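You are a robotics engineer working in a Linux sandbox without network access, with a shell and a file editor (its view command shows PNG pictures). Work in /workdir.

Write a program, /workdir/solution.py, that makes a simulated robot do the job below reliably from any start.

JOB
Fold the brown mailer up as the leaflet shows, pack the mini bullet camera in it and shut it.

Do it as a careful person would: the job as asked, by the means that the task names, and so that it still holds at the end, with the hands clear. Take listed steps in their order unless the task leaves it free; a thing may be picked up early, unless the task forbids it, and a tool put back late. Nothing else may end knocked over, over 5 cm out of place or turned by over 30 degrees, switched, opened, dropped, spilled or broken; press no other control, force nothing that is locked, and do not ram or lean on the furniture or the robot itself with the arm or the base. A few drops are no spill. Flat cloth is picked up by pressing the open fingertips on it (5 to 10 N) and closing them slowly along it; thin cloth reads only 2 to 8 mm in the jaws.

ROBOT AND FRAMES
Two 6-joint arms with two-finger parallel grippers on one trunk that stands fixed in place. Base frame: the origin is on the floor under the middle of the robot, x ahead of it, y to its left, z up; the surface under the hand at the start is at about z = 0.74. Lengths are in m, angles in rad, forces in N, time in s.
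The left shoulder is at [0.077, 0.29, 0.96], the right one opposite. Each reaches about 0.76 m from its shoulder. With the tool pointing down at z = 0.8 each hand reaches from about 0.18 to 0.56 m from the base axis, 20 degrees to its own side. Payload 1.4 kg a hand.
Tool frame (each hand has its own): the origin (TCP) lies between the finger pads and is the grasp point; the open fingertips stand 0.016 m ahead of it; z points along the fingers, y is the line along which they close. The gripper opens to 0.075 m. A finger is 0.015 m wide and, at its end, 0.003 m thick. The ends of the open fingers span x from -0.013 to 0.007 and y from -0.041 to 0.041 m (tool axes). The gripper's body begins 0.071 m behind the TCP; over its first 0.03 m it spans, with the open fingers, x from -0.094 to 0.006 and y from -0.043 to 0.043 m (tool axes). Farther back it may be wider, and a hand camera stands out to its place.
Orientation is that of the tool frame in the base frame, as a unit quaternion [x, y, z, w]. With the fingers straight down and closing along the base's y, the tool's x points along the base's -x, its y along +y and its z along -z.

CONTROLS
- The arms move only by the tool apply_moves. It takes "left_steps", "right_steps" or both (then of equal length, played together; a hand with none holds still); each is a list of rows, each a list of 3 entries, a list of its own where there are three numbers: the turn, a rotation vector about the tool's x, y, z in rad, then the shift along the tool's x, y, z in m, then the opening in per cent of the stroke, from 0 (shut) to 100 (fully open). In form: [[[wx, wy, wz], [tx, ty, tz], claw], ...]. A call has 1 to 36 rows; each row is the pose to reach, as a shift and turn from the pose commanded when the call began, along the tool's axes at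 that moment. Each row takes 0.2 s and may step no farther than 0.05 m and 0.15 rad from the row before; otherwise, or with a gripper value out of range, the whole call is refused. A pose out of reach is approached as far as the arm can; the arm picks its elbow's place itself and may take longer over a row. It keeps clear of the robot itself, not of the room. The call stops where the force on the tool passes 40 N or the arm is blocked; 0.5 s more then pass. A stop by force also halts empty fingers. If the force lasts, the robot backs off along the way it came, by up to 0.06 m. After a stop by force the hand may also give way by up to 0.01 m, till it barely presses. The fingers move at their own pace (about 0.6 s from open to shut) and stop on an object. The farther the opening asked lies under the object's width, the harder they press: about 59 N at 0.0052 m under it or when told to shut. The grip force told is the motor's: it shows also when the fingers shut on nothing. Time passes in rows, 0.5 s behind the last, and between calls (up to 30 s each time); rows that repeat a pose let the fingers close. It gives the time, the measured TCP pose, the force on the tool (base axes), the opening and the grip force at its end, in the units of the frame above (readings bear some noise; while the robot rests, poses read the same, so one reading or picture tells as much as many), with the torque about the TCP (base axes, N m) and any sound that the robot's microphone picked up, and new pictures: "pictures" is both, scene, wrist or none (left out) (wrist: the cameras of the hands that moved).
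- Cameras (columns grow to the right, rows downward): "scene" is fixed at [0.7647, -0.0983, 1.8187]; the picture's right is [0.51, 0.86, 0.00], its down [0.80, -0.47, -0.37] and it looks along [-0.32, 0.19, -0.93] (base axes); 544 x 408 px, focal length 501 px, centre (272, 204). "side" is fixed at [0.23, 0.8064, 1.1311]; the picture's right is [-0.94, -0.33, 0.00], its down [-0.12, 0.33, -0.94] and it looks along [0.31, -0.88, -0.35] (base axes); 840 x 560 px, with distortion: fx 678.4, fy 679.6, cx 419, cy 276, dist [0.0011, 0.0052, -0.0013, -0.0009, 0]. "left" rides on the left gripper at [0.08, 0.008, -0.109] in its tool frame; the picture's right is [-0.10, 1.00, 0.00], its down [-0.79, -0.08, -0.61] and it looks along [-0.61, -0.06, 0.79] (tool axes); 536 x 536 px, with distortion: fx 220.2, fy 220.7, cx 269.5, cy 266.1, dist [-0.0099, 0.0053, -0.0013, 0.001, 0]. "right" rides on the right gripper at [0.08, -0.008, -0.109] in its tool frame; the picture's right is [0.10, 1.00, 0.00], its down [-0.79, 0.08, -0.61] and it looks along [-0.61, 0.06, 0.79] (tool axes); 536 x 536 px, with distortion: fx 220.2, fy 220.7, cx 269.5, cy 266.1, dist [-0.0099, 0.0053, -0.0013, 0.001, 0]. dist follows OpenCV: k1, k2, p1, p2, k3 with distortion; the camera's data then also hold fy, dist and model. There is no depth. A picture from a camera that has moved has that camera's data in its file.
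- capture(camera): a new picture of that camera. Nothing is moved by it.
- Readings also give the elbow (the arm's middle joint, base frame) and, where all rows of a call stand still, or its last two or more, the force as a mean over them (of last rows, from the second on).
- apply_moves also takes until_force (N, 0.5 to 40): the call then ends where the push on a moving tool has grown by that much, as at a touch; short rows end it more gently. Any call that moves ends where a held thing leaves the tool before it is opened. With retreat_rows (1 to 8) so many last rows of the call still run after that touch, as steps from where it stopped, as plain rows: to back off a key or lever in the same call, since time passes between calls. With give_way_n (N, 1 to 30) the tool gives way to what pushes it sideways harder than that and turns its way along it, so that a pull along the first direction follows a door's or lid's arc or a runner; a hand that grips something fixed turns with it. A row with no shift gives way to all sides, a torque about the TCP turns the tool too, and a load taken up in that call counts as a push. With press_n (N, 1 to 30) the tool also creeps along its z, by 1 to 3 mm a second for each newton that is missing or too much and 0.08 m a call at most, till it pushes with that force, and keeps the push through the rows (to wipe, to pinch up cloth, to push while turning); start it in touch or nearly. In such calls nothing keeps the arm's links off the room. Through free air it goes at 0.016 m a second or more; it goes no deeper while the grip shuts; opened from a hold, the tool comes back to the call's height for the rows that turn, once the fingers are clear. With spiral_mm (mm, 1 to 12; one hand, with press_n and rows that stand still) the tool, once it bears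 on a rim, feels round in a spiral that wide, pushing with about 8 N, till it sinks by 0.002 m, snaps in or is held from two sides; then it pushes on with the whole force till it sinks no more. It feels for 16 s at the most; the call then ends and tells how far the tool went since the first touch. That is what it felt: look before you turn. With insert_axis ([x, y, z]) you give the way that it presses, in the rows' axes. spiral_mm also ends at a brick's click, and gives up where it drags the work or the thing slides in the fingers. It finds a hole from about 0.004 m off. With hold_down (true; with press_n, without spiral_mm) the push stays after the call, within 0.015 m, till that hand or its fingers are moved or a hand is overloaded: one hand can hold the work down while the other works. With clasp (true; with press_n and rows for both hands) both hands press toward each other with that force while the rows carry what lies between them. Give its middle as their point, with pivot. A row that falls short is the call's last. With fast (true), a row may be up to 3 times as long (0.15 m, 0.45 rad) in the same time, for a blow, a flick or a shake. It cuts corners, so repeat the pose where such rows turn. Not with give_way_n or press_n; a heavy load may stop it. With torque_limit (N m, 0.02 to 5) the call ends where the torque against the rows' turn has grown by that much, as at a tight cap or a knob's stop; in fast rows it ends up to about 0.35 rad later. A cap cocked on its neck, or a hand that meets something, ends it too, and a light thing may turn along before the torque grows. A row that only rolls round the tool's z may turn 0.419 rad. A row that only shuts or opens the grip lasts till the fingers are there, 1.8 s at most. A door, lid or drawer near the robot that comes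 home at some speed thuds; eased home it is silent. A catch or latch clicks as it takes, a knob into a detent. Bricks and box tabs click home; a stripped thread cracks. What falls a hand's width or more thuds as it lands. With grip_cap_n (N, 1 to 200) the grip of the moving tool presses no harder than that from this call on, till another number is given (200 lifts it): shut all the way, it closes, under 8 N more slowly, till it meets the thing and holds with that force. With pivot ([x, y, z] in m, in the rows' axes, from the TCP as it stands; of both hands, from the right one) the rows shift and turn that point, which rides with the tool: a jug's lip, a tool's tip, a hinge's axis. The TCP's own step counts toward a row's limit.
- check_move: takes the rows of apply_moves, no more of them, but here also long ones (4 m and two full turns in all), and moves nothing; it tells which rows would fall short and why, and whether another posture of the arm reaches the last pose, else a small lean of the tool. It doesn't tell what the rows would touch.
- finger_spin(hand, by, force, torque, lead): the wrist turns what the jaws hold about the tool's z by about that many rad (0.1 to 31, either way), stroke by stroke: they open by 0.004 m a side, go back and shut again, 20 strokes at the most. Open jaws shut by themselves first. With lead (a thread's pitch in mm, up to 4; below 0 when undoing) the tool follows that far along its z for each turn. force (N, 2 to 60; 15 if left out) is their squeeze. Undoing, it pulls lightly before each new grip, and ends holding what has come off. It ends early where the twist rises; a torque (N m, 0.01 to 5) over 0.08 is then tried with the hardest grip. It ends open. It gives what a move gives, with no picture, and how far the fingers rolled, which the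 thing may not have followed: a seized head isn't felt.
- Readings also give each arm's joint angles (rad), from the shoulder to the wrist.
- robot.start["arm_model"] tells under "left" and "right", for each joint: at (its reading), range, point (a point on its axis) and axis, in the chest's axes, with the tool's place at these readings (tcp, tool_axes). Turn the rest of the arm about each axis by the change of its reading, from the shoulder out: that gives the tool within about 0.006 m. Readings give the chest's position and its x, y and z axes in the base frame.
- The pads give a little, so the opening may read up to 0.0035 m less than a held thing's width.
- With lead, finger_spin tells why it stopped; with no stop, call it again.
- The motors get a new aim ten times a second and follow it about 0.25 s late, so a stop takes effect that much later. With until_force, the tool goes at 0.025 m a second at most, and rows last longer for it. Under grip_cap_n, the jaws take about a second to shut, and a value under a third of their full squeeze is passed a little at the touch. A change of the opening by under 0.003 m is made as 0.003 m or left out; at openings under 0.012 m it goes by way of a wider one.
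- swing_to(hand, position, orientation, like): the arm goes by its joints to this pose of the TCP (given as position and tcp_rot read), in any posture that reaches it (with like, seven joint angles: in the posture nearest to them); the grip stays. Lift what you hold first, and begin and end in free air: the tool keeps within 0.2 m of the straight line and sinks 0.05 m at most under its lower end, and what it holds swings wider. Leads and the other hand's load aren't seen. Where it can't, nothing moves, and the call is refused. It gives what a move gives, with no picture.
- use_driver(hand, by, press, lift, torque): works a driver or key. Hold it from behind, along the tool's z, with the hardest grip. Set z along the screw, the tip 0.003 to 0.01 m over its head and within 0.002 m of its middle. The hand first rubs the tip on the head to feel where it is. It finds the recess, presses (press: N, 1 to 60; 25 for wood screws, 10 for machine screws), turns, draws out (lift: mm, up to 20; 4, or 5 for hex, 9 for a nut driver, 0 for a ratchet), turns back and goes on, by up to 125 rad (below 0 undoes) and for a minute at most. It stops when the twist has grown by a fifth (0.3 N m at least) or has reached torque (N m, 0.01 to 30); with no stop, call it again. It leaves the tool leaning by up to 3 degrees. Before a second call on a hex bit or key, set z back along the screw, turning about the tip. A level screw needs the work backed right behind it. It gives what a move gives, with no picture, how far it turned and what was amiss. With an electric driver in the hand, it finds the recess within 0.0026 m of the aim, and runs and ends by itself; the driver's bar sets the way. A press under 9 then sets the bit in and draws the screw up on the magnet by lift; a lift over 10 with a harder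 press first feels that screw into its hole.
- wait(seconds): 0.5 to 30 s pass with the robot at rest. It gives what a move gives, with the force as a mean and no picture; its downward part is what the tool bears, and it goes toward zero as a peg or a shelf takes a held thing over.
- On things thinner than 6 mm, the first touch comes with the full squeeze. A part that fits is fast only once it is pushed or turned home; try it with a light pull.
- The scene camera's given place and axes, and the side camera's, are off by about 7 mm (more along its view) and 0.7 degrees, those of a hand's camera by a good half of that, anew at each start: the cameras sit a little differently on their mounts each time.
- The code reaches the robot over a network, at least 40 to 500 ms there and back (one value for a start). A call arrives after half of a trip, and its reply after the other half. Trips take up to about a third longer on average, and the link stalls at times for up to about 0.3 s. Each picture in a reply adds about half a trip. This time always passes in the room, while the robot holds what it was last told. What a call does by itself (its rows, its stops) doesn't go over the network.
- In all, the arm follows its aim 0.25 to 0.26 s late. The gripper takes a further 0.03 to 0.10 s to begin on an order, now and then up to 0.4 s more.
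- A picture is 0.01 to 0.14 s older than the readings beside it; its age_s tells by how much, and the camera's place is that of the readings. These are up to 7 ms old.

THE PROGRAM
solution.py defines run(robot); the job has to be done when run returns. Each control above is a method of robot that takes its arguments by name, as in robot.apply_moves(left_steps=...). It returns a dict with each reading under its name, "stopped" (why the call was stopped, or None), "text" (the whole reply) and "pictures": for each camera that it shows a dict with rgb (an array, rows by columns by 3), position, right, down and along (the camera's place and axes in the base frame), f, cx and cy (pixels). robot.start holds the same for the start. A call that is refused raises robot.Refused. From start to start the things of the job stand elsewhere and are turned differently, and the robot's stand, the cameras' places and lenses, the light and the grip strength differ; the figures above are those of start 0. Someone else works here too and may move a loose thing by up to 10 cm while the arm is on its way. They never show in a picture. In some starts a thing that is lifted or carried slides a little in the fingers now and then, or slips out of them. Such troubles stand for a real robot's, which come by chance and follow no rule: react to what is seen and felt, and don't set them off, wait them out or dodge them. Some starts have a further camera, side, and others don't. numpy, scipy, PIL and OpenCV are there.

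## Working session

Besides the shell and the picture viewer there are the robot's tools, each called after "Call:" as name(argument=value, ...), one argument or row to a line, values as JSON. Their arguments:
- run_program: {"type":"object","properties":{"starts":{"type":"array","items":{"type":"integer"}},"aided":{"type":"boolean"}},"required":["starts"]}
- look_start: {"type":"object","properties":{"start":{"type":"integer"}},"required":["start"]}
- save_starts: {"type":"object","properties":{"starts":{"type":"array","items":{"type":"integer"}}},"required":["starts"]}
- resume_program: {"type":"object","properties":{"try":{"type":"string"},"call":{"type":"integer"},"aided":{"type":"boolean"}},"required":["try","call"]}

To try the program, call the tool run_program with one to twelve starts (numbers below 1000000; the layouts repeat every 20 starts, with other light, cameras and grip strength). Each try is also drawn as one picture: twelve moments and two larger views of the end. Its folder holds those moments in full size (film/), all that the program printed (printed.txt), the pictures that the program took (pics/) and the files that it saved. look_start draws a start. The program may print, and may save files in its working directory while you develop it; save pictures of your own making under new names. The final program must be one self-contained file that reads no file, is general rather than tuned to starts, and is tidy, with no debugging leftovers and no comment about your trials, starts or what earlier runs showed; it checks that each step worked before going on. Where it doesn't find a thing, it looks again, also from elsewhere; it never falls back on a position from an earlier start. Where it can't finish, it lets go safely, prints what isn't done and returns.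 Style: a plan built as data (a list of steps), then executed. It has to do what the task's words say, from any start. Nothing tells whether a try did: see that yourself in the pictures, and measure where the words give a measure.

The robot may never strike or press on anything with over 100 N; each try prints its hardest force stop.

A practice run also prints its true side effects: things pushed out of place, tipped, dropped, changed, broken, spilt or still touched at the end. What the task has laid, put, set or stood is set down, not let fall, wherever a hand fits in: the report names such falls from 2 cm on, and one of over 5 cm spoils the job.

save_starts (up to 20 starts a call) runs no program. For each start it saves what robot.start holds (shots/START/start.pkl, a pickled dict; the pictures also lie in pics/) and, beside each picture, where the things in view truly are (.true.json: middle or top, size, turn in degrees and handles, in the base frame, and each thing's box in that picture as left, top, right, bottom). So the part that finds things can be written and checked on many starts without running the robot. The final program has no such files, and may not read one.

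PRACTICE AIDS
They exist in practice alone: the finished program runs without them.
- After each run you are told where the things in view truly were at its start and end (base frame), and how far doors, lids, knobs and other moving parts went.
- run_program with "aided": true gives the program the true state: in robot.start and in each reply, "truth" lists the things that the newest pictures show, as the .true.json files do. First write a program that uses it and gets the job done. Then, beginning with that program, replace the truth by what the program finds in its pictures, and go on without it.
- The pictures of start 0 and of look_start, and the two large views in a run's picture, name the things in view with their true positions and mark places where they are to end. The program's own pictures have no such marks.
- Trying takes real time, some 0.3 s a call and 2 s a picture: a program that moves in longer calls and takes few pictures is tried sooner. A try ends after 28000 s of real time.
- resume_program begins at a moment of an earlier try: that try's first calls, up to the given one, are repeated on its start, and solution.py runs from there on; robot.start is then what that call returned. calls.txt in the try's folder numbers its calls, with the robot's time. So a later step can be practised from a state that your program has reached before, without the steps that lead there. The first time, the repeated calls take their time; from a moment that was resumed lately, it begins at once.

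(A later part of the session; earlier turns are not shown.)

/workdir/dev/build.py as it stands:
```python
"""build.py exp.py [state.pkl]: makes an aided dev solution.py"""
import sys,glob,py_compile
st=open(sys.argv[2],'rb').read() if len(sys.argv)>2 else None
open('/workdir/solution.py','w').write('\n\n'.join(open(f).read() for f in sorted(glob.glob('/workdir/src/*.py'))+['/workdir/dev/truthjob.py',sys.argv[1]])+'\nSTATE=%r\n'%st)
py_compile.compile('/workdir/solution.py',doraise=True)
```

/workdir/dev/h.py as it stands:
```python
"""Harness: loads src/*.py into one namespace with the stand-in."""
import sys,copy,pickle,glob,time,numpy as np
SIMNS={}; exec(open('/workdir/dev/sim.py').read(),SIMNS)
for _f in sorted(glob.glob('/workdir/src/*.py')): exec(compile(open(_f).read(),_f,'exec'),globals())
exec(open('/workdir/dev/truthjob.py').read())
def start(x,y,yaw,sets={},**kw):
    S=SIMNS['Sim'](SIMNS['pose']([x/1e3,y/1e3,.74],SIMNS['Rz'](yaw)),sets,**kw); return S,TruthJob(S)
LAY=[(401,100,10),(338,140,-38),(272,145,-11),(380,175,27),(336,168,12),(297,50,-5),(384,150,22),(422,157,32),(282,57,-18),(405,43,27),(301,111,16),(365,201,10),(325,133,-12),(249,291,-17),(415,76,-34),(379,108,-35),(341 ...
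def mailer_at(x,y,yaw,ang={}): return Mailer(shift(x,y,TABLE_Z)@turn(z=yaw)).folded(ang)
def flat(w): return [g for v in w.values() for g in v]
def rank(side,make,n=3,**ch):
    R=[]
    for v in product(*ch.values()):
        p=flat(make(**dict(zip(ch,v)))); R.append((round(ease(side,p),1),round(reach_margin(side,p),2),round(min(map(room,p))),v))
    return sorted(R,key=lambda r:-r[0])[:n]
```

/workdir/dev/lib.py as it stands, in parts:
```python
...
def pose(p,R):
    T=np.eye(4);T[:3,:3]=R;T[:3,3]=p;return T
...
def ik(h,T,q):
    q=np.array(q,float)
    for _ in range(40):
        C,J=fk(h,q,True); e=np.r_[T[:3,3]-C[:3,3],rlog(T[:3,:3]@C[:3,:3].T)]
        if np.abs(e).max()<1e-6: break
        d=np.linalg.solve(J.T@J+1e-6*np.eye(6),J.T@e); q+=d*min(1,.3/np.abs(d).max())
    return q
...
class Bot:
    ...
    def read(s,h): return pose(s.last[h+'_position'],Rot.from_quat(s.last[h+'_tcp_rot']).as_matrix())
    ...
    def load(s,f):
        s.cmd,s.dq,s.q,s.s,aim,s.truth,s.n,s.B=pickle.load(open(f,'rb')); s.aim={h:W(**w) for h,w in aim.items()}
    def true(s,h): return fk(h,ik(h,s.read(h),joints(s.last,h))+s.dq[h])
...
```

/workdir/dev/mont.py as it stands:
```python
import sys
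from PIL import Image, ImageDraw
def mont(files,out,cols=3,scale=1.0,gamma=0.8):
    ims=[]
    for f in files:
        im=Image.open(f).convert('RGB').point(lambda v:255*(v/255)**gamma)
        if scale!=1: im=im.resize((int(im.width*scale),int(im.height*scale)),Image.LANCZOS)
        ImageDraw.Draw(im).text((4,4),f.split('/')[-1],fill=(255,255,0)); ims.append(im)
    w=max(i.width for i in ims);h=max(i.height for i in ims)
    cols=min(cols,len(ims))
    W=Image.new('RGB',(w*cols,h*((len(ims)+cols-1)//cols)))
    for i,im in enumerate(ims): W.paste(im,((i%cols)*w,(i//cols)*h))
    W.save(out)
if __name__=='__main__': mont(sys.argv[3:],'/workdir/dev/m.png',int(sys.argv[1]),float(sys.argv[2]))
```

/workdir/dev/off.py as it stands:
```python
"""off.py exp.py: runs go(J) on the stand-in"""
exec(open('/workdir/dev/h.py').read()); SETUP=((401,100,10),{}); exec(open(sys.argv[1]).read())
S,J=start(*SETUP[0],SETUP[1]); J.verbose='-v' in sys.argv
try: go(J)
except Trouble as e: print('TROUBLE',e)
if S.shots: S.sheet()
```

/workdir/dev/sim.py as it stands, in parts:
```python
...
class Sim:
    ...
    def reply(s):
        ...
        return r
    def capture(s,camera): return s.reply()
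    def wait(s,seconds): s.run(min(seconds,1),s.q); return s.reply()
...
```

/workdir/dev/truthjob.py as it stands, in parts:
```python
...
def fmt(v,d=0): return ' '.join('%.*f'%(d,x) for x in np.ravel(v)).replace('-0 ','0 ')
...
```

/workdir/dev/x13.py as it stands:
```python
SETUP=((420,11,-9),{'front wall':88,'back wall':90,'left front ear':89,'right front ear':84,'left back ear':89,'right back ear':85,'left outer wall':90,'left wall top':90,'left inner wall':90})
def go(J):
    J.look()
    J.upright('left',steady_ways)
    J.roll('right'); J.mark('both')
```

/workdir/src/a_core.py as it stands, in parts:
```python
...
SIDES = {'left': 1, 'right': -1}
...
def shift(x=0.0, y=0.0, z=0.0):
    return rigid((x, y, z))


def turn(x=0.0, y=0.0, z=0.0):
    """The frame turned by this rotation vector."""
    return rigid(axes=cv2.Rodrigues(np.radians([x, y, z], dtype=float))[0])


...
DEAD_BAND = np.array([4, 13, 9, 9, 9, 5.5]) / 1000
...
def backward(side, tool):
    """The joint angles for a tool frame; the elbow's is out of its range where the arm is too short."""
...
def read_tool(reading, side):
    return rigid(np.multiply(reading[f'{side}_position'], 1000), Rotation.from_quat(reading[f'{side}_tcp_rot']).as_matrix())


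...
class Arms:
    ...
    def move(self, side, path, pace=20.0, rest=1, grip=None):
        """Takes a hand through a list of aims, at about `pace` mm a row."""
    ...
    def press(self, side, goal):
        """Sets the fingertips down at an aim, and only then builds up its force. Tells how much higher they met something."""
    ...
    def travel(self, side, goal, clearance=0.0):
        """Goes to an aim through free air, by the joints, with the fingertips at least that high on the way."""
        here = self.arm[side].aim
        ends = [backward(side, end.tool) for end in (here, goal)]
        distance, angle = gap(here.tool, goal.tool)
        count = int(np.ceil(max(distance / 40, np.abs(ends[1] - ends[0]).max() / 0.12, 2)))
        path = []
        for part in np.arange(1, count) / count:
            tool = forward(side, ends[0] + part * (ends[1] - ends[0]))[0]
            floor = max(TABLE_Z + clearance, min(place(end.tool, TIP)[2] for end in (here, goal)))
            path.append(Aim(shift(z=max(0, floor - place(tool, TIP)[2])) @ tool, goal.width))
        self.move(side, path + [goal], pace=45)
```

Call:
resume_program(
  try="047_start0",
  call=326,
  aided=true,
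)

```text
start 0: the program crashed; ended at 410 s after 33 calls; force stops 0; side effects: mailer right side is still touched; mailer right inner is still touched; mailer left side is still touched; mailer left inner is still touched; picture: runs/049_start0/film.png
truly, at the start (base frame, m): brown mailer middle [0.401, 0.1, 0.741], turned -80.0 degrees; mini bullet camera middle [0.537, -0.235, 0.761], turned 145.0 degrees; brown mailer inside top [0.405, 0.101, 0.743], turned -80.0 degrees; brown mailer front wall middle [0.319, 0.086, 0.741], turned to 0.0 degrees (shut 90.0, open 0.0); brown mailer left front ear middle [0.301, 0.199, 0.741], turned to -0.0 degrees (shut 90.0, open 0.0); brown mailer left outer wall middle [0.38, 0.221, 0.741], turned to -0.0 degrees (shut 90.0, open 0.0); brown mailer right front ear middle [0.339, -0.025, 0.741], turned to -0.0 degrees (shut 90.0, open 0.0); brown mailer left wall top middle [0.375, 0.253, 0.741], turned to 0.0 degrees (shut 90.0, open 0.0); brown mailer back wall middle [0.483, 0.114, 0.741], turned to -0.0 degrees (shut 90.0, open 0.0); brown mailer left inner wall middle [0.369, 0.284, 0.741], turned to 0.0 degrees (shut 90.0, open 0.0); brown mailer right outer wall middle [0.421, -0.02, 0.741], turned to -0.0 degrees (shut 90.0, open 0.0); brown mailer left back ear middle [0.462, 0.226, 0.741], turned to 0.0 degrees (shut 90.0, open 0.0); brown mailer right wall top middle [0.427, -0.052, 0.741], turned to 0.0 degrees (shut 90.0, open 0.0); brown mailer right back ear middle [0.5, 0.002, 0.741], turned to 0.0 degrees (shut 90.0, open 0.0); brown mailer right inner wall middle [0.432, -0.084, 0.741], turned to 0.0 degrees (shut 90.0, open 0.0); brown mailer lid middle [0.563, 0.128, 0.741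], turned to -0.0 degrees (shut 90.0, open 0.0)
truly, at the end (base frame, m): brown mailer middle [0.422, 0.011, 0.742], turned -100.0 degrees; mini bullet camera middle [0.537, -0.235, 0.761], turned 145.0 degrees; brown mailer inside top [0.425, 0.011, 0.743], turned -100.0 degrees; brown mailer right front ear middle [0.376, -0.072, 0.77], turned to 89.4 degrees (shut 90.0, open 0.0); brown mailer left front ear middle [0.406, 0.106, 0.77], turned to 89.5 degrees (shut 90.0, open 0.0); brown mailer left outer wall middle [0.437, 0.104, 0.771], turned to 89.9 degrees (shut 90.0, open 0.0); brown mailer left inner wall middle [0.436, 0.097, 0.771], turned to 86.0 degrees (shut 90.0, open 0.0); brown mailer right inner wall middle [0.407, -0.072, 0.773], turned to 103.5 degrees (shut 90.0, open 0.0); brown mailer right outer wall middle [0.406, -0.081, 0.771], turned to 89.5 degrees (shut 90.0, open 0.0); brown mailer left wall top middle [0.437, 0.1, 0.799], turned to 94.5 degrees (shut 90.0, open 0.0); brown mailer right wall top middle [0.406, -0.078, 0.801], turned to 70.9 degrees (shut 90.0, open 0.0); brown mailer front wall middle [0.367, 0.021, 0.77], turned to 88.0 degrees (shut 90.0, open 0.0); brown mailer left lid wing middle [0.496, 0.103, 0.853], turned to -7.9 degrees (shut 90.0, open 0.0); brown mailer right lid wing middle [0.458, -0.099, 0.853], turned to 0.2 degrees (shut 90.0, open 0.0); brown mailer back wall middle [0.475, 0.002, 0.771], turned to 90.0 degrees (shut 90.0, open 0.0); brown mailer lid middle [0.476, 0.002, 0.852], turned to -0.8 degrees (shut 90.0, open 0.0)
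truly, parts that move: brown mailer front wall turns from 90 (shut) to 0 (open) degrees: 0 at the start, 0 to 88 on the way, 88 at the end; brown mailer left front ear turns from 90 (shut) to 0 (open) degrees: -0 at the start, -0 to 89.5 on the way, 89.5 at the end; brown mailer left outer wall turns from 90 (shut) to 0 (open) degrees: -0 at the start, -0 to 90 on the way, 89.9 at the end; brown mailer right front ear turns from 90 (shut) to 0 (open) degrees: -0 at the start, -0 to 90 on the way, 89.4 at the end; brown mailer left wall top turns from 90 (shut) to 0 (open) degrees: 0 at the start, 0 to 95.3 on the way, 94.5 at the end; brown mailer back wall turns from 90 (shut) to 0 (open) degrees: -0 at the start, -0 to 91.5 on the way, 90 at the end; brown mailer left inner wall turns from 90 (shut) to 0 (open) degrees: 0 at the start, 0 to 108.4 on the way, 86 at the end; brown mailer right outer wall turns from 90 (shut) to 0 (open) degrees: -0 at the start, -0 to 90.4 on the way, 89.5 at the end
above[0] j3+ 0.89 r55 | reach[0] j3+ 0.97 r62 | shut[0] j3+ 0.97 r62 | rise[0] j3+ 0.94 r62 | tip[0] j3+ 0.89 r58 | level[0] j3+ 0.94 r62 | ease[0] j3+ 0.94 r62 | open[0] j3+ 0.97 r62 | leave[0] j3+ 0.88 r52
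shut | tip -5 89 21 err -1 0 -1 | F -2 0 1 w 9 g 59 | fw=88 bw=90 l=-1 lfe=90 low=90 lwt=95 liw=86 llw=-8 rfe=86 | box 421 10 -10
upright | tip -7 89 20 err -3 0 -2 | F -3 0 9 w 9 g 60 | fw=88 bw=90 l=-1 lfe=90 low=90 lwt=95 liw=86 llw=-8 rfe=86 | box 421 10 -10
above[0] j5- 0.81 r67 | reach[0] j5- 0.81 r51 | sweep[7] j3+ 0.70 r57 | squeeze[0] j3+ 0.87 r54 | open[0] j3+ 1.01 r54 | leave[0] j3+ 0.98 r17
under | tip -19 -200 11 err -11 -4 -5 | F 2 -1 -0 w 0 g 45 | fw=88 bw=90 l=-1 lfe=90 low=90 lwt=94 liw=86 llw=-8 rfe=86 rbe=85 | box 421 11 -10
level | tip -18 -199 11 err -11 -5 -5 | F 2 -1 -1 w 0 g 45 | fw=88 bw=90 l=-1 lfe=90 low=90 lwt=95 liw=86 llw=-8 rfe=86 rbe=85 row=11 rwt=6 riw=5 | box 420 10 -10
eased | tip -15 -89 91 err -9 -2 -6 | F 1 -2 2 w 10 g 0 | fw=88 bw=90 l=-1 lfe=90 low=90 lwt=94 liw=86 llw=-8 rfe=90 rbe=90 row=90 rwt=10 riw=8 | box 420 11 -10
roll | tip -11 -80 54 err -11 -4 -9 | F -1 -3 3 w 59 g 0 | fw=88 bw=90 l=-1 lfe=90 low=90 lwt=94 liw=86 llw=-8 rfe=90 rbe=90 row=90 rwt=72 riw=12 | box 420 11 -10
roll | tip -11 -77 35 err -8 -3 -5 | F 0 0 3 w 50 g 1 | fw=88 bw=90 l=-1 lfe=90 low=90 lwt=94 liw=86 llw=-8 rfe=90 rbe=90 row=90 rwt=99 riw=19 | box 420 11 -10
roll | tip -12 -84 19 err -6 -5 -4 | F 0 0 3 w 31 g 1 | fw=88 bw=90 l=-1 lfe=90 low=90 lwt=94 liw=86 llw=-8 rfe=89 rbe=90 row=90 rwt=98 riw=56 | box 420 11 -10
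Traceback (most recent call last):
  File "solution.py", line 828, in run
    try: go(J)
         ~~^^^
  File "solution.py", line 837, in go
    J.roll('right'); J.mark('both')
    ~~~~~~^^^^^^^^^
  File "solution.py", line 762, in roll
    arms.move(side, part, pace=10, grip=200)
    ~~~~~~~~~^^^^^^^^^^^^^^^^^^^^^^^^^^^^^^^
  File "solution.py", line 368, in move
    row = int(re.search(r'row (\d+)', self.reading['text']).group(1))
              ^^^^^^^^^^^^^^^^^^^^^^^^^^^^^^^^^^^^^^^^^^^^^^^^^^^
AttributeError: 'NoneType' object has no attribute 'group'
```

```bash
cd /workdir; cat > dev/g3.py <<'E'
exec(open('/workdir/dev/h.py').read())
for run in sys.argv[1:]:
    L=pickle.load(open(glob.glob(f'runs/{run}_*/log.pkl')[0],'rb'))
    for i,e in enumerate(L):
        if e['k']!='apply_moves': continue
        for h in SIDES:
            if h+'_steps' in e['a']:
                w,t,c=e['a'][h+'_steps'][-1]; C=e['arm'][h]['cmd']@shift(*np.multiply(t,1000))@turn(*np.degrees(w)); R=read_tool(e['o'],h)
                print(run,e['n'],h[0],'read-cmd mrad',fmt((backward(h,R)-backward(h,C))*1000),'| mm',fmt((R-C)[:3,3]),'F',fmt(e['arm'][h]['aim']['force']),e['o']['stopped'] or '')
    print(L[-1]['o']['text'][-200:] if L[-1]['o']['stopped'] else '')
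E
python dev/g3.py 046 049
```

```text
046 303 r read-cmd mrad 2 1 6 10 -6 1 | mm -4 -1 -3 F 0 0 0 
046 304 r read-cmd mrad 0 1 6 18 -8 1 | mm -6 -3 -4 F 0 0 0 
046 305 r read-cmd mrad -4 16 -12 22 -36 -16 | mm -4 1 -6 F 0 0 0 
046 306 r read-cmd mrad -3 37 -42 32 -8 -4 | mm 4 2 -1 F 0 0 0 
046 309 l read-cmd mrad -5 -15 11 -6 10 -7 | mm 1 4 3 F 0 0 0 
046 310 l read-cmd mrad -7 -62 -28 -52 14 -3 | mm 33 -12 36 F 0 0 0 stopped in row 5 (left hand): the arm was blocked (forearm on something outside); the commanded pose is now the measured one
t axes: [[1.0, 0.0, 0.0], [0.0, 1.0, 0.0], [0.0, 0.0, 1.0]]
stops so far: 1
stopped in row 5 (left hand): the arm was blocked (forearm on something outside); the commanded pose is now the measured one
049 329 l read-cmd mrad -8 -12 -5 2 -12 4 | mm 3 -1 5 F 0 0 0 
049 330 l read-cmd mrad 4 -14 14 7 9 3 | mm -4 2 2 F 0 0 0 
049 331 l read-cmd mrad 4 -14 14 7 7 3 | mm -4 2 2 F 0 0 0 
049 334 l read-cmd mrad 6 -63 -19 -82 26 4 | mm 36 -19 32 F 0 0 -10 
049 337 r read-cmd mrad 4 10 -20 72 23 -19 | mm -9 -1 -1 F 0 0 0 
049 338 l read-cmd mrad 0 -12 -19 -38 15 -11 | mm 19 -6 12 F 0 -1 -5 
049 339 r read-cmd mrad -4 24 -20 72 3 -36 | mm -11 -3 -5 F 0 0 0 
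049 342 l read-cmd mrad -6 -66 -17 -98 1 0 | mm 39 -21 33 F 0 0 -10 
049 345 r read-cmd mrad -12 -5 -20 74 -14 -21 | mm -5 -6 -1 F 0 2 -1 
049 346 l read-cmd mrad -5 -65 -19 -97 2 -2 | mm 39 -21 33 F 0 0 -10 
049 349 r read-cmd mrad -2 -13 -1 31 -32 -16 | mm -6 1 2 F 0 0 -2 
049 352 r read-cmd mrad -2 -20 -5 -12 -46 -10 | mm 3 10 10 F 0 -1 -2 
049 355 r read-cmd mrad -1 -20 4 -32 -46 -13 | mm 3 11 8 F 0 -2 -1 
049 358 r read-cmd mrad -2 -28 6 19 -19 -4 | mm -3 1 7 F 0 0 -0 stopped in row 3 (right hand): the held thing left the tool; the commanded pose is now the measured one
049 359 l read-cmd mrad -4 -58 -22 -92 9 -6 | mm 38 -19 31 F 0 0 -10 
```

```bash
cd /workdir && python - <<'E'
s=open('src/a_core.py').read()
s=s.replace("""                row = int(re.search(r'row (\\d+)', self.reading['text']).group(1))
                return self.move(side, goals[part[min(row, len(part)) - 1][2]:], pace=40, rest=0)""","""                row = min(map(int, re.findall(r'row (\\d+)', stop) + [len(part)]))
                return self.move(side, goals[part[row - 1][2]:], pace=40, rest=0)""")
s=s.replace("""        self.move(side, path + [goal], pace=45)
""","""        self.move(side, path + [goal], pace=45)
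        self.anchor(side)

    def anchor(self, side):
        \"\"\"Rows are relative to the last command; where the readings show that it was lost, it is given anew.\"\"\"
        arm = self.arm[side]
        joints = backward(side, arm.commanded)
        if np.any(np.abs(backward(side, read_tool(self.reading, side)) - joints) > 2 * DEAD_BAND):
            self.reading = self.robot.swing_to(hand=side, position=(arm.commanded[:3, 3] / 1000).tolist(), like=np.insert(joints, 2, 0).tolist(),
                                               orientation=Rotation.from_matrix(arm.commanded[:3, :3]).as_quat().tolist())
""")
open('src/a_core.py','w').write(s)
s=open('dev/sim.py').read()
s=s.replace("    def capture(s","""    def swing_to(s,hand,position,orientation,like=None):
        s.cmd[hand]=pose(position,Rot.from_quat(orientation).as_matrix()); s.run(.6,{**s.q,hand:ik(hand,s.cmd[hand],s.q[hand])}); s.run(.5,s.q); return s.reply()
    def capture(s""")
open('dev/sim.py','w').write(s)
E
python dev/off.py dev/x13.py | tail -2| cut -c1-200;  python dev/build.py dev/x13.py dev/state.pkl
```

```text
squeezed | tip -4 -90 20 err 3 -2 3 | F -3 -6 4 w 9 g 59 | fw=89 bw=90 lfe=90 lbe=90 low=90 lwt=90 liw=90 rfe=90 rbe=90 row=90 rwt=90 riw=90 | box 418 11 -10
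free | tip -43 -88 76 err 0 0 0 | F 4 5 -1 w 34 g 0 | fw=89 bw=90 lfe=90 lbe=90 low=90 lwt=90 liw=90 rfe=89 rbe=89 row=90 rwt=90 riw=90 | box 418 11 -9
```

Call:
resume_program(
  try="047_start0",
  call=326,
  aided=true,
)

```text
start 0: the program ran to its end; ended at 416 s after 42 calls; force stops 0; side effects: mailer left side is still touched; mailer left inner is still touched; picture: runs/050_start0/film.png
truly, at the start (base frame, m): brown mailer middle [0.401, 0.1, 0.741], turned -80.0 degrees; mini bullet camera middle [0.537, -0.235, 0.761], turned 145.0 degrees; brown mailer inside top [0.405, 0.101, 0.743], turned -80.0 degrees; brown mailer front wall middle [0.319, 0.086, 0.741], turned to 0.0 degrees (shut 90.0, open 0.0); brown mailer left front ear middle [0.301, 0.199, 0.741], turned to -0.0 degrees (shut 90.0, open 0.0); brown mailer left outer wall middle [0.38, 0.221, 0.741], turned to -0.0 degrees (shut 90.0, open 0.0); brown mailer right front ear middle [0.339, -0.025, 0.741], turned to -0.0 degrees (shut 90.0, open 0.0); brown mailer left wall top middle [0.375, 0.253, 0.741], turned to 0.0 degrees (shut 90.0, open 0.0); brown mailer back wall middle [0.483, 0.114, 0.741], turned to -0.0 degrees (shut 90.0, open 0.0); brown mailer left inner wall middle [0.369, 0.284, 0.741], turned to 0.0 degrees (shut 90.0, open 0.0); brown mailer right outer wall middle [0.421, -0.02, 0.741], turned to -0.0 degrees (shut 90.0, open 0.0); brown mailer left back ear middle [0.462, 0.226, 0.741], turned to 0.0 degrees (shut 90.0, open 0.0); brown mailer right wall top middle [0.427, -0.052, 0.741], turned to 0.0 degrees (shut 90.0, open 0.0); brown mailer right back ear middle [0.5, 0.002, 0.741], turned to 0.0 degrees (shut 90.0, open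 0.0); brown mailer right inner wall middle [0.432, -0.084, 0.741], turned to 0.0 degrees (shut 90.0, open 0.0); brown mailer lid middle [0.563, 0.128, 0.741], turned to -0.0 degrees (shut 90.0, open 0.0)
truly, at the end (base frame, m): brown mailer middle [0.421, 0.012, 0.741], turned -100.0 degrees; mini bullet camera middle [0.537, -0.235, 0.761], turned 145.0 degrees; brown mailer inside top [0.425, 0.012, 0.743], turned -100.0 degrees; brown mailer left front ear middle [0.405, 0.107, 0.77], turned to 89.5 degrees (shut 90.0, open 0.0); brown mailer left outer wall middle [0.437, 0.104, 0.771], turned to 90.0 degrees (shut 90.0, open 0.0); brown mailer left inner wall middle [0.436, 0.098, 0.77], turned to 86.3 degrees (shut 90.0, open 0.0); brown mailer left wall top middle [0.436, 0.101, 0.799], turned to 94.3 degrees (shut 90.0, open 0.0); brown mailer right front ear middle [0.375, -0.071, 0.77], turned to 89.5 degrees (shut 90.0, open 0.0); brown mailer right wall top middle [0.406, -0.076, 0.8], turned to 77.7 degrees (shut 90.0, open 0.0); brown mailer right inner wall middle [0.406, -0.073, 0.772], turned to 101.4 degrees (shut 90.0, open 0.0); brown mailer right outer wall middle [0.405, -0.08, 0.771], turned to 89.6 degrees (shut 90.0, open 0.0); brown mailer front wall middle [0.366, 0.022, 0.77], turned to 87.3 degrees (shut 90.0, open 0.0); brown mailer left lid wing middle [0.498, 0.104, 0.852], turned to -7.9 degrees (shut 90.0, open 0.0); brown mailer back wall middle [0.475, 0.003, 0.771], turned to 88.6 degrees (shut 90.0, open 0.0); brown mailer right lid wing middle [0.46, -0.099, 0.853], turned to 0.2 degrees (shut 90.0, open 0.0); brown mailer lid middle [0.477, 0.003, 0.852], turned to -0.3 degrees (shut 90.0, open 0.0)
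truly, parts that move: brown mailer front wall turns from 90 (shut) to 0 (open) degrees: 0 at the start, 0 to 88 on the way, 87.3 at the end; brown mailer left front ear turns from 90 (shut) to 0 (open) degrees: -0 at the start, -0 to 89.5 on the way, 89.5 at the end; brown mailer left outer wall turns from 90 (shut) to 0 (open) degrees: -0 at the start, -0 to 90 on the way, 90 at the end; brown mailer right front ear turns from 90 (shut) to 0 (open) degrees: -0 at the start, -0 to 90 on the way, 89.5 at the end; brown mailer left wall top turns from 90 (shut) to 0 (open) degrees: 0 at the start, 0 to 95 on the way, 94.3 at the end; brown mailer back wall turns from 90 (shut) to 0 (open) degrees: -0 at the start, -0 to 90.1 on the way, 88.6 at the end; brown mailer left inner wall turns from 90 (shut) to 0 (open) degrees: 0 at the start, 0 to 86.3 on the way, 86.3 at the end; brown mailer right outer wall turns from 90 (shut) to 0 (open) degrees: -0 at the start, -0 to 90.4 on the way, 89.6 at the end
above[0] j3+ 0.89 r55 | reach[0] j3+ 0.97 r62 | shut[0] j3+ 0.97 r62 | rise[0] j3+ 0.94 r62 | tip[0] j3+ 0.89 r58 | level[0] j3+ 0.94 r62 | ease[0] j3+ 0.94 r62 | open[0] j3+ 0.97 r62 | leave[0] j3+ 0.88 r52
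shut | tip -5 89 21 err -1 0 -1 | F -2 0 1 w 9 g 59 | fw=88 bw=90 l=-1 lfe=90 lbe=90 low=90 lwt=95 liw=86 llw=-8 rfe=86 | box 421 10 -10
upright | tip -7 89 20 err -3 0 -2 | F -2 0 8 w 9 g 60 | fw=88 bw=90 l=-1 lfe=90 lbe=90 low=90 lwt=95 liw=86 llw=-8 rfe=86 | box 421 10 -10
above[0] j5- 0.81 r67 | reach[0] j5- 0.81 r51 | sweep[7] j3+ 0.70 r57 | squeeze[0] j3+ 0.87 r54 | open[0] j3+ 1.01 r54 | leave[0] j3+ 0.98 r17
under | tip -11 -197 15 err -3 -1 -1 | F 2 -1 -1 w 0 g 45 | fw=88 bw=90 l=-1 lfe=90 lbe=90 low=90 lwt=94 liw=86 llw=-8 rfe=86 rbe=85 | box 421 11 -10
level | tip -10 -196 15 err -3 -1 -1 | F 1 -1 -2 w 0 g 46 | fw=88 bw=90 l=-1 lfe=90 lbe=90 low=90 lwt=94 liw=86 llw=-8 rfe=86 rbe=85 row=12 rwt=6 riw=5 | box 420 10 -10
eased | tip -9 -85 95 err -3 0 -2 | F 0 -2 2 w 10 g 0 | fw=88 bw=90 l=-1 lfe=90 lbe=90 low=90 lwt=94 liw=86 llw=-8 rfe=90 rbe=90 row=90 rwt=11 riw=9 | box 420 10 -10
roll | tip -5 -76 60 err -5 0 -4 | F -2 -3 3 w 59 g 0 | fw=88 bw=90 l=-1 lfe=90 lbe=90 low=90 lwt=94 liw=86 llw=-8 rfe=90 rbe=90 row=90 rwt=64 riw=12 | box 420 11 -10
roll | tip -3 -75 39 err 0 -1 -1 | F -1 -2 2 w 50 g 1 | fw=88 bw=90 l=-1 lfe=90 lbe=90 low=90 lwt=94 liw=86 llw=-8 rfe=89 rbe=89 row=89 rwt=98 riw=14 | box 420 11 -10
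roll | tip -2 -83 25 err 4 -4 2 | F -1 -1 2 w 29 g 0 | fw=88 bw=90 l=-1 lfe=90 lbe=90 low=90 lwt=94 liw=86 llw=-8 rfe=89 rbe=89 row=89 rwt=98 riw=51 | box 420 11 -10
roll | tip -4 -86 24 err 4 2 7 | F -2 -5 5 w 17 g 32 | fw=88 bw=90 l=-1 lfe=90 lbe=90 low=90 lwt=94 liw=86 llw=-8 rfe=90 rbe=90 row=90 rwt=78 riw=89 | box 421 11 -10
squeezed | tip -3 -90 24 err 5 -1 7 | F 0 -3 4 w 9 g 59 | fw=87 bw=90 l=-1 lfe=90 lbe=90 low=90 lwt=94 liw=86 llw=-8 rfe=90 rbe=90 row=90 rwt=75 riw=105 | box 421 12 -10
free | tip -45 -88 73 err 0 1 -3 | F 2 2 -1 w 34 g 0 | fw=87 bw=89 l=-1 lfe=90 lbe=90 low=90 lwt=94 liw=86 llw=-8 rfe=90 rbe=90 row=90 rwt=78 riw=101 | box 421 12 -10
MARK both call 368
```

```bash
cd /workdir && python dev/g3.py 050 | cut -c1-120; python - <<'E'
import pickle
L=pickle.load(open('/workdir/runs/050_start0/log.pkl','rb'))
for e in L:
    if e['k']=='swing_to': print(e['n'],e['a']['position'],e['o']['right_position'],e['o']['left_contact_force'],e['o']['text'][-200:])
E
```

```text
050 329 l read-cmd mrad -8 -12 -5 2 -12 4 | mm 3 -1 5 F 0 0 0 
050 330 l read-cmd mrad 4 -14 14 7 9 3 | mm -4 2 2 F 0 0 0 
050 331 l read-cmd mrad 4 -14 14 7 7 3 | mm -4 2 2 F 0 0 0 
050 334 l read-cmd mrad 6 -63 -19 -82 26 4 | mm 36 -19 32 F 0 0 -10 
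050 337 r read-cmd mrad 6 7 -17 72 32 -9 | mm -10 -1 -1 F 0 0 0 
050 339 l read-cmd mrad 2 -13 -16 -42 17 -9 | mm 18 -6 12 F 0 -1 -5 
050 340 r read-cmd mrad -5 10 -3 12 -5 -10 | mm -3 -1 -2 F 0 0 0 
050 343 l read-cmd mrad -5 -67 -12 -105 0 3 | mm 38 -21 32 F 0 0 -10 
050 346 r read-cmd mrad -8 -15 0 17 3 -14 | mm 1 -4 3 F 0 2 -1 
050 347 l read-cmd mrad -5 -65 -15 -100 1 3 | mm 38 -21 32 F 0 0 -10 
050 350 r read-cmd mrad 1 -18 3 -2 -16 3 | mm 0 4 7 F 0 0 -2 
050 353 r read-cmd mrad 1 -22 -2 -43 -17 -1 | mm 10 11 14 F 0 -1 -2 
050 356 r read-cmd mrad -1 -24 -5 -43 -11 -4 | mm 12 11 13 F 0 -2 -1 
050 359 r read-cmd mrad -6 -29 4 -5 -4 2 | mm 5 2 10 F 0 0 -0 
050 362 r read-cmd mrad -9 -28 3 2 4 -9 | mm 5 -1 10 F 0 0 -0 
050 365 r read-cmd mrad -10 -28 2 3 6 -11 | mm 6 -2 10 F 0 0 0 
050 366 r read-cmd mrad -1 23 -6 -19 -4 -5 | mm 2 3 -6 F 0 0 0 

338 [0.37326977957854807, -0.23034333978814187, 0.809260530395041] [0.3722, -0.2306, 0.8079] [-3.5, 1.1, 10.6] les: [-0.138, 0.511, 0.0, 2.105, 0.426, 0.853, 0.07]
right_elbow: [0.2081, -0.3198, 1.19]
chest position: [-0.0003, -0.0, 0.9599]
chest axes: [[1.0, 0.0, 0.0002], [0.0, 1.0, 0.0], [-0.0002, 0.0, 1.0]]
```

```bash
cd /workdir
python - <<'E'
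import json
for t in json.load(open('/workdir/shots/0/pics/000_scene.true.json')) if False else []: pass
import glob
f=sorted(glob.glob('/workdir/shots/0/**/*.true.json',recursive=True)); print(f)
names={}
for k in range(20):
    for g in glob.glob(f'/workdir/shots/{k}/**/*.true.json',recursive=True):
        J=json.load(open(g)); J=J if isinstance(J,list) else J.get('things',J)
        for t in J:
            if 'mailer' not in t['name']: names.setdefault(t['name'],{})[k]=(t.get('centre'),t.get('size'),t.get('yaw'))
for n,v in names.items(): print(n,v)
E
python dev/mont.py 5 0.5 $(for k in 0 1 2 3 4 5 6 7 8 9 10 11 12 13 14 15 16 17 18 19; do ls shots/$k/pics/*scene.png; done)
```

```text
['/workdir/shots/0/pics/000_left.true.json', '/workdir/shots/0/pics/000_right.true.json', '/workdir/shots/0/pics/000_scene.true.json', '/workdir/shots/0/pics/000_side.true.json']
mini bullet camera {0: ([0.537, -0.235, 0.761], [0.042, 0.092, 0.042], 145.0), 1: ([0.375, -0.235, 0.761], [0.042, 0.092, 0.042], -69.0), 2: ([0.378, -0.123, 0.761], [0.042, 0.092, 0.042], -137.0), 3: ([0.518, -0.122, 0.761], [0.042, 0.092, 0.042], 93.0), 4: ([0.474, -0.111, 0.761], [0.042, 0.092, 0.042], 84.0), 5: ([0.393, -0.268, 0.761], [0.042, 0.092, 0.042], 108.0), 6: ([0.474, -0.173, 0.761], [0.042, 0.092, 0.042], -87.0), 7: ([0.467, -0.106, 0.761], [0.042, 0.092, 0.042], 98.0), 8: ([0.475, -0.231, 0.761], [0.042, 0.092, 0.042], 125.0), 9: ([0.512, -0.253, 0.761], [0.042, 0.092, 0.042], 73.0), 10: ([0.366, -0.136, 0.761], [0.042, 0.092, 0.042], 121.0), 11: ([0.477, -0.078, 0.761], [0.042, 0.092, 0.042], -129.0), 12: ([0.44, -0.147, 0.761], [0.042, 0.092, 0.042], -143.0), 13: ([0.435, -0.058, 0.761], [0.042, 0.092, 0.042], -66.0), 14: ([0.545, -0.183, 0.761], [0.042, 0.092, 0.042], -25.0), 15: ([0.467, -0.154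, 0.761], [0.042, 0.092, 0.042], -105.0), 16: ([0.511, -0.097, 0.761], [0.042, 0.092, 0.042], -53.0), 17: ([0.576, -0.187, 0.761], [0.042, 0.092, 0.042], -74.0), 18: ([0.376, -0.156, 0.761], [0.042, 0.092, 0.042], -177.0), 19: ([0.472, -0.114, 0.761], [0.042, 0.092, 0.042], -95.0)}
```

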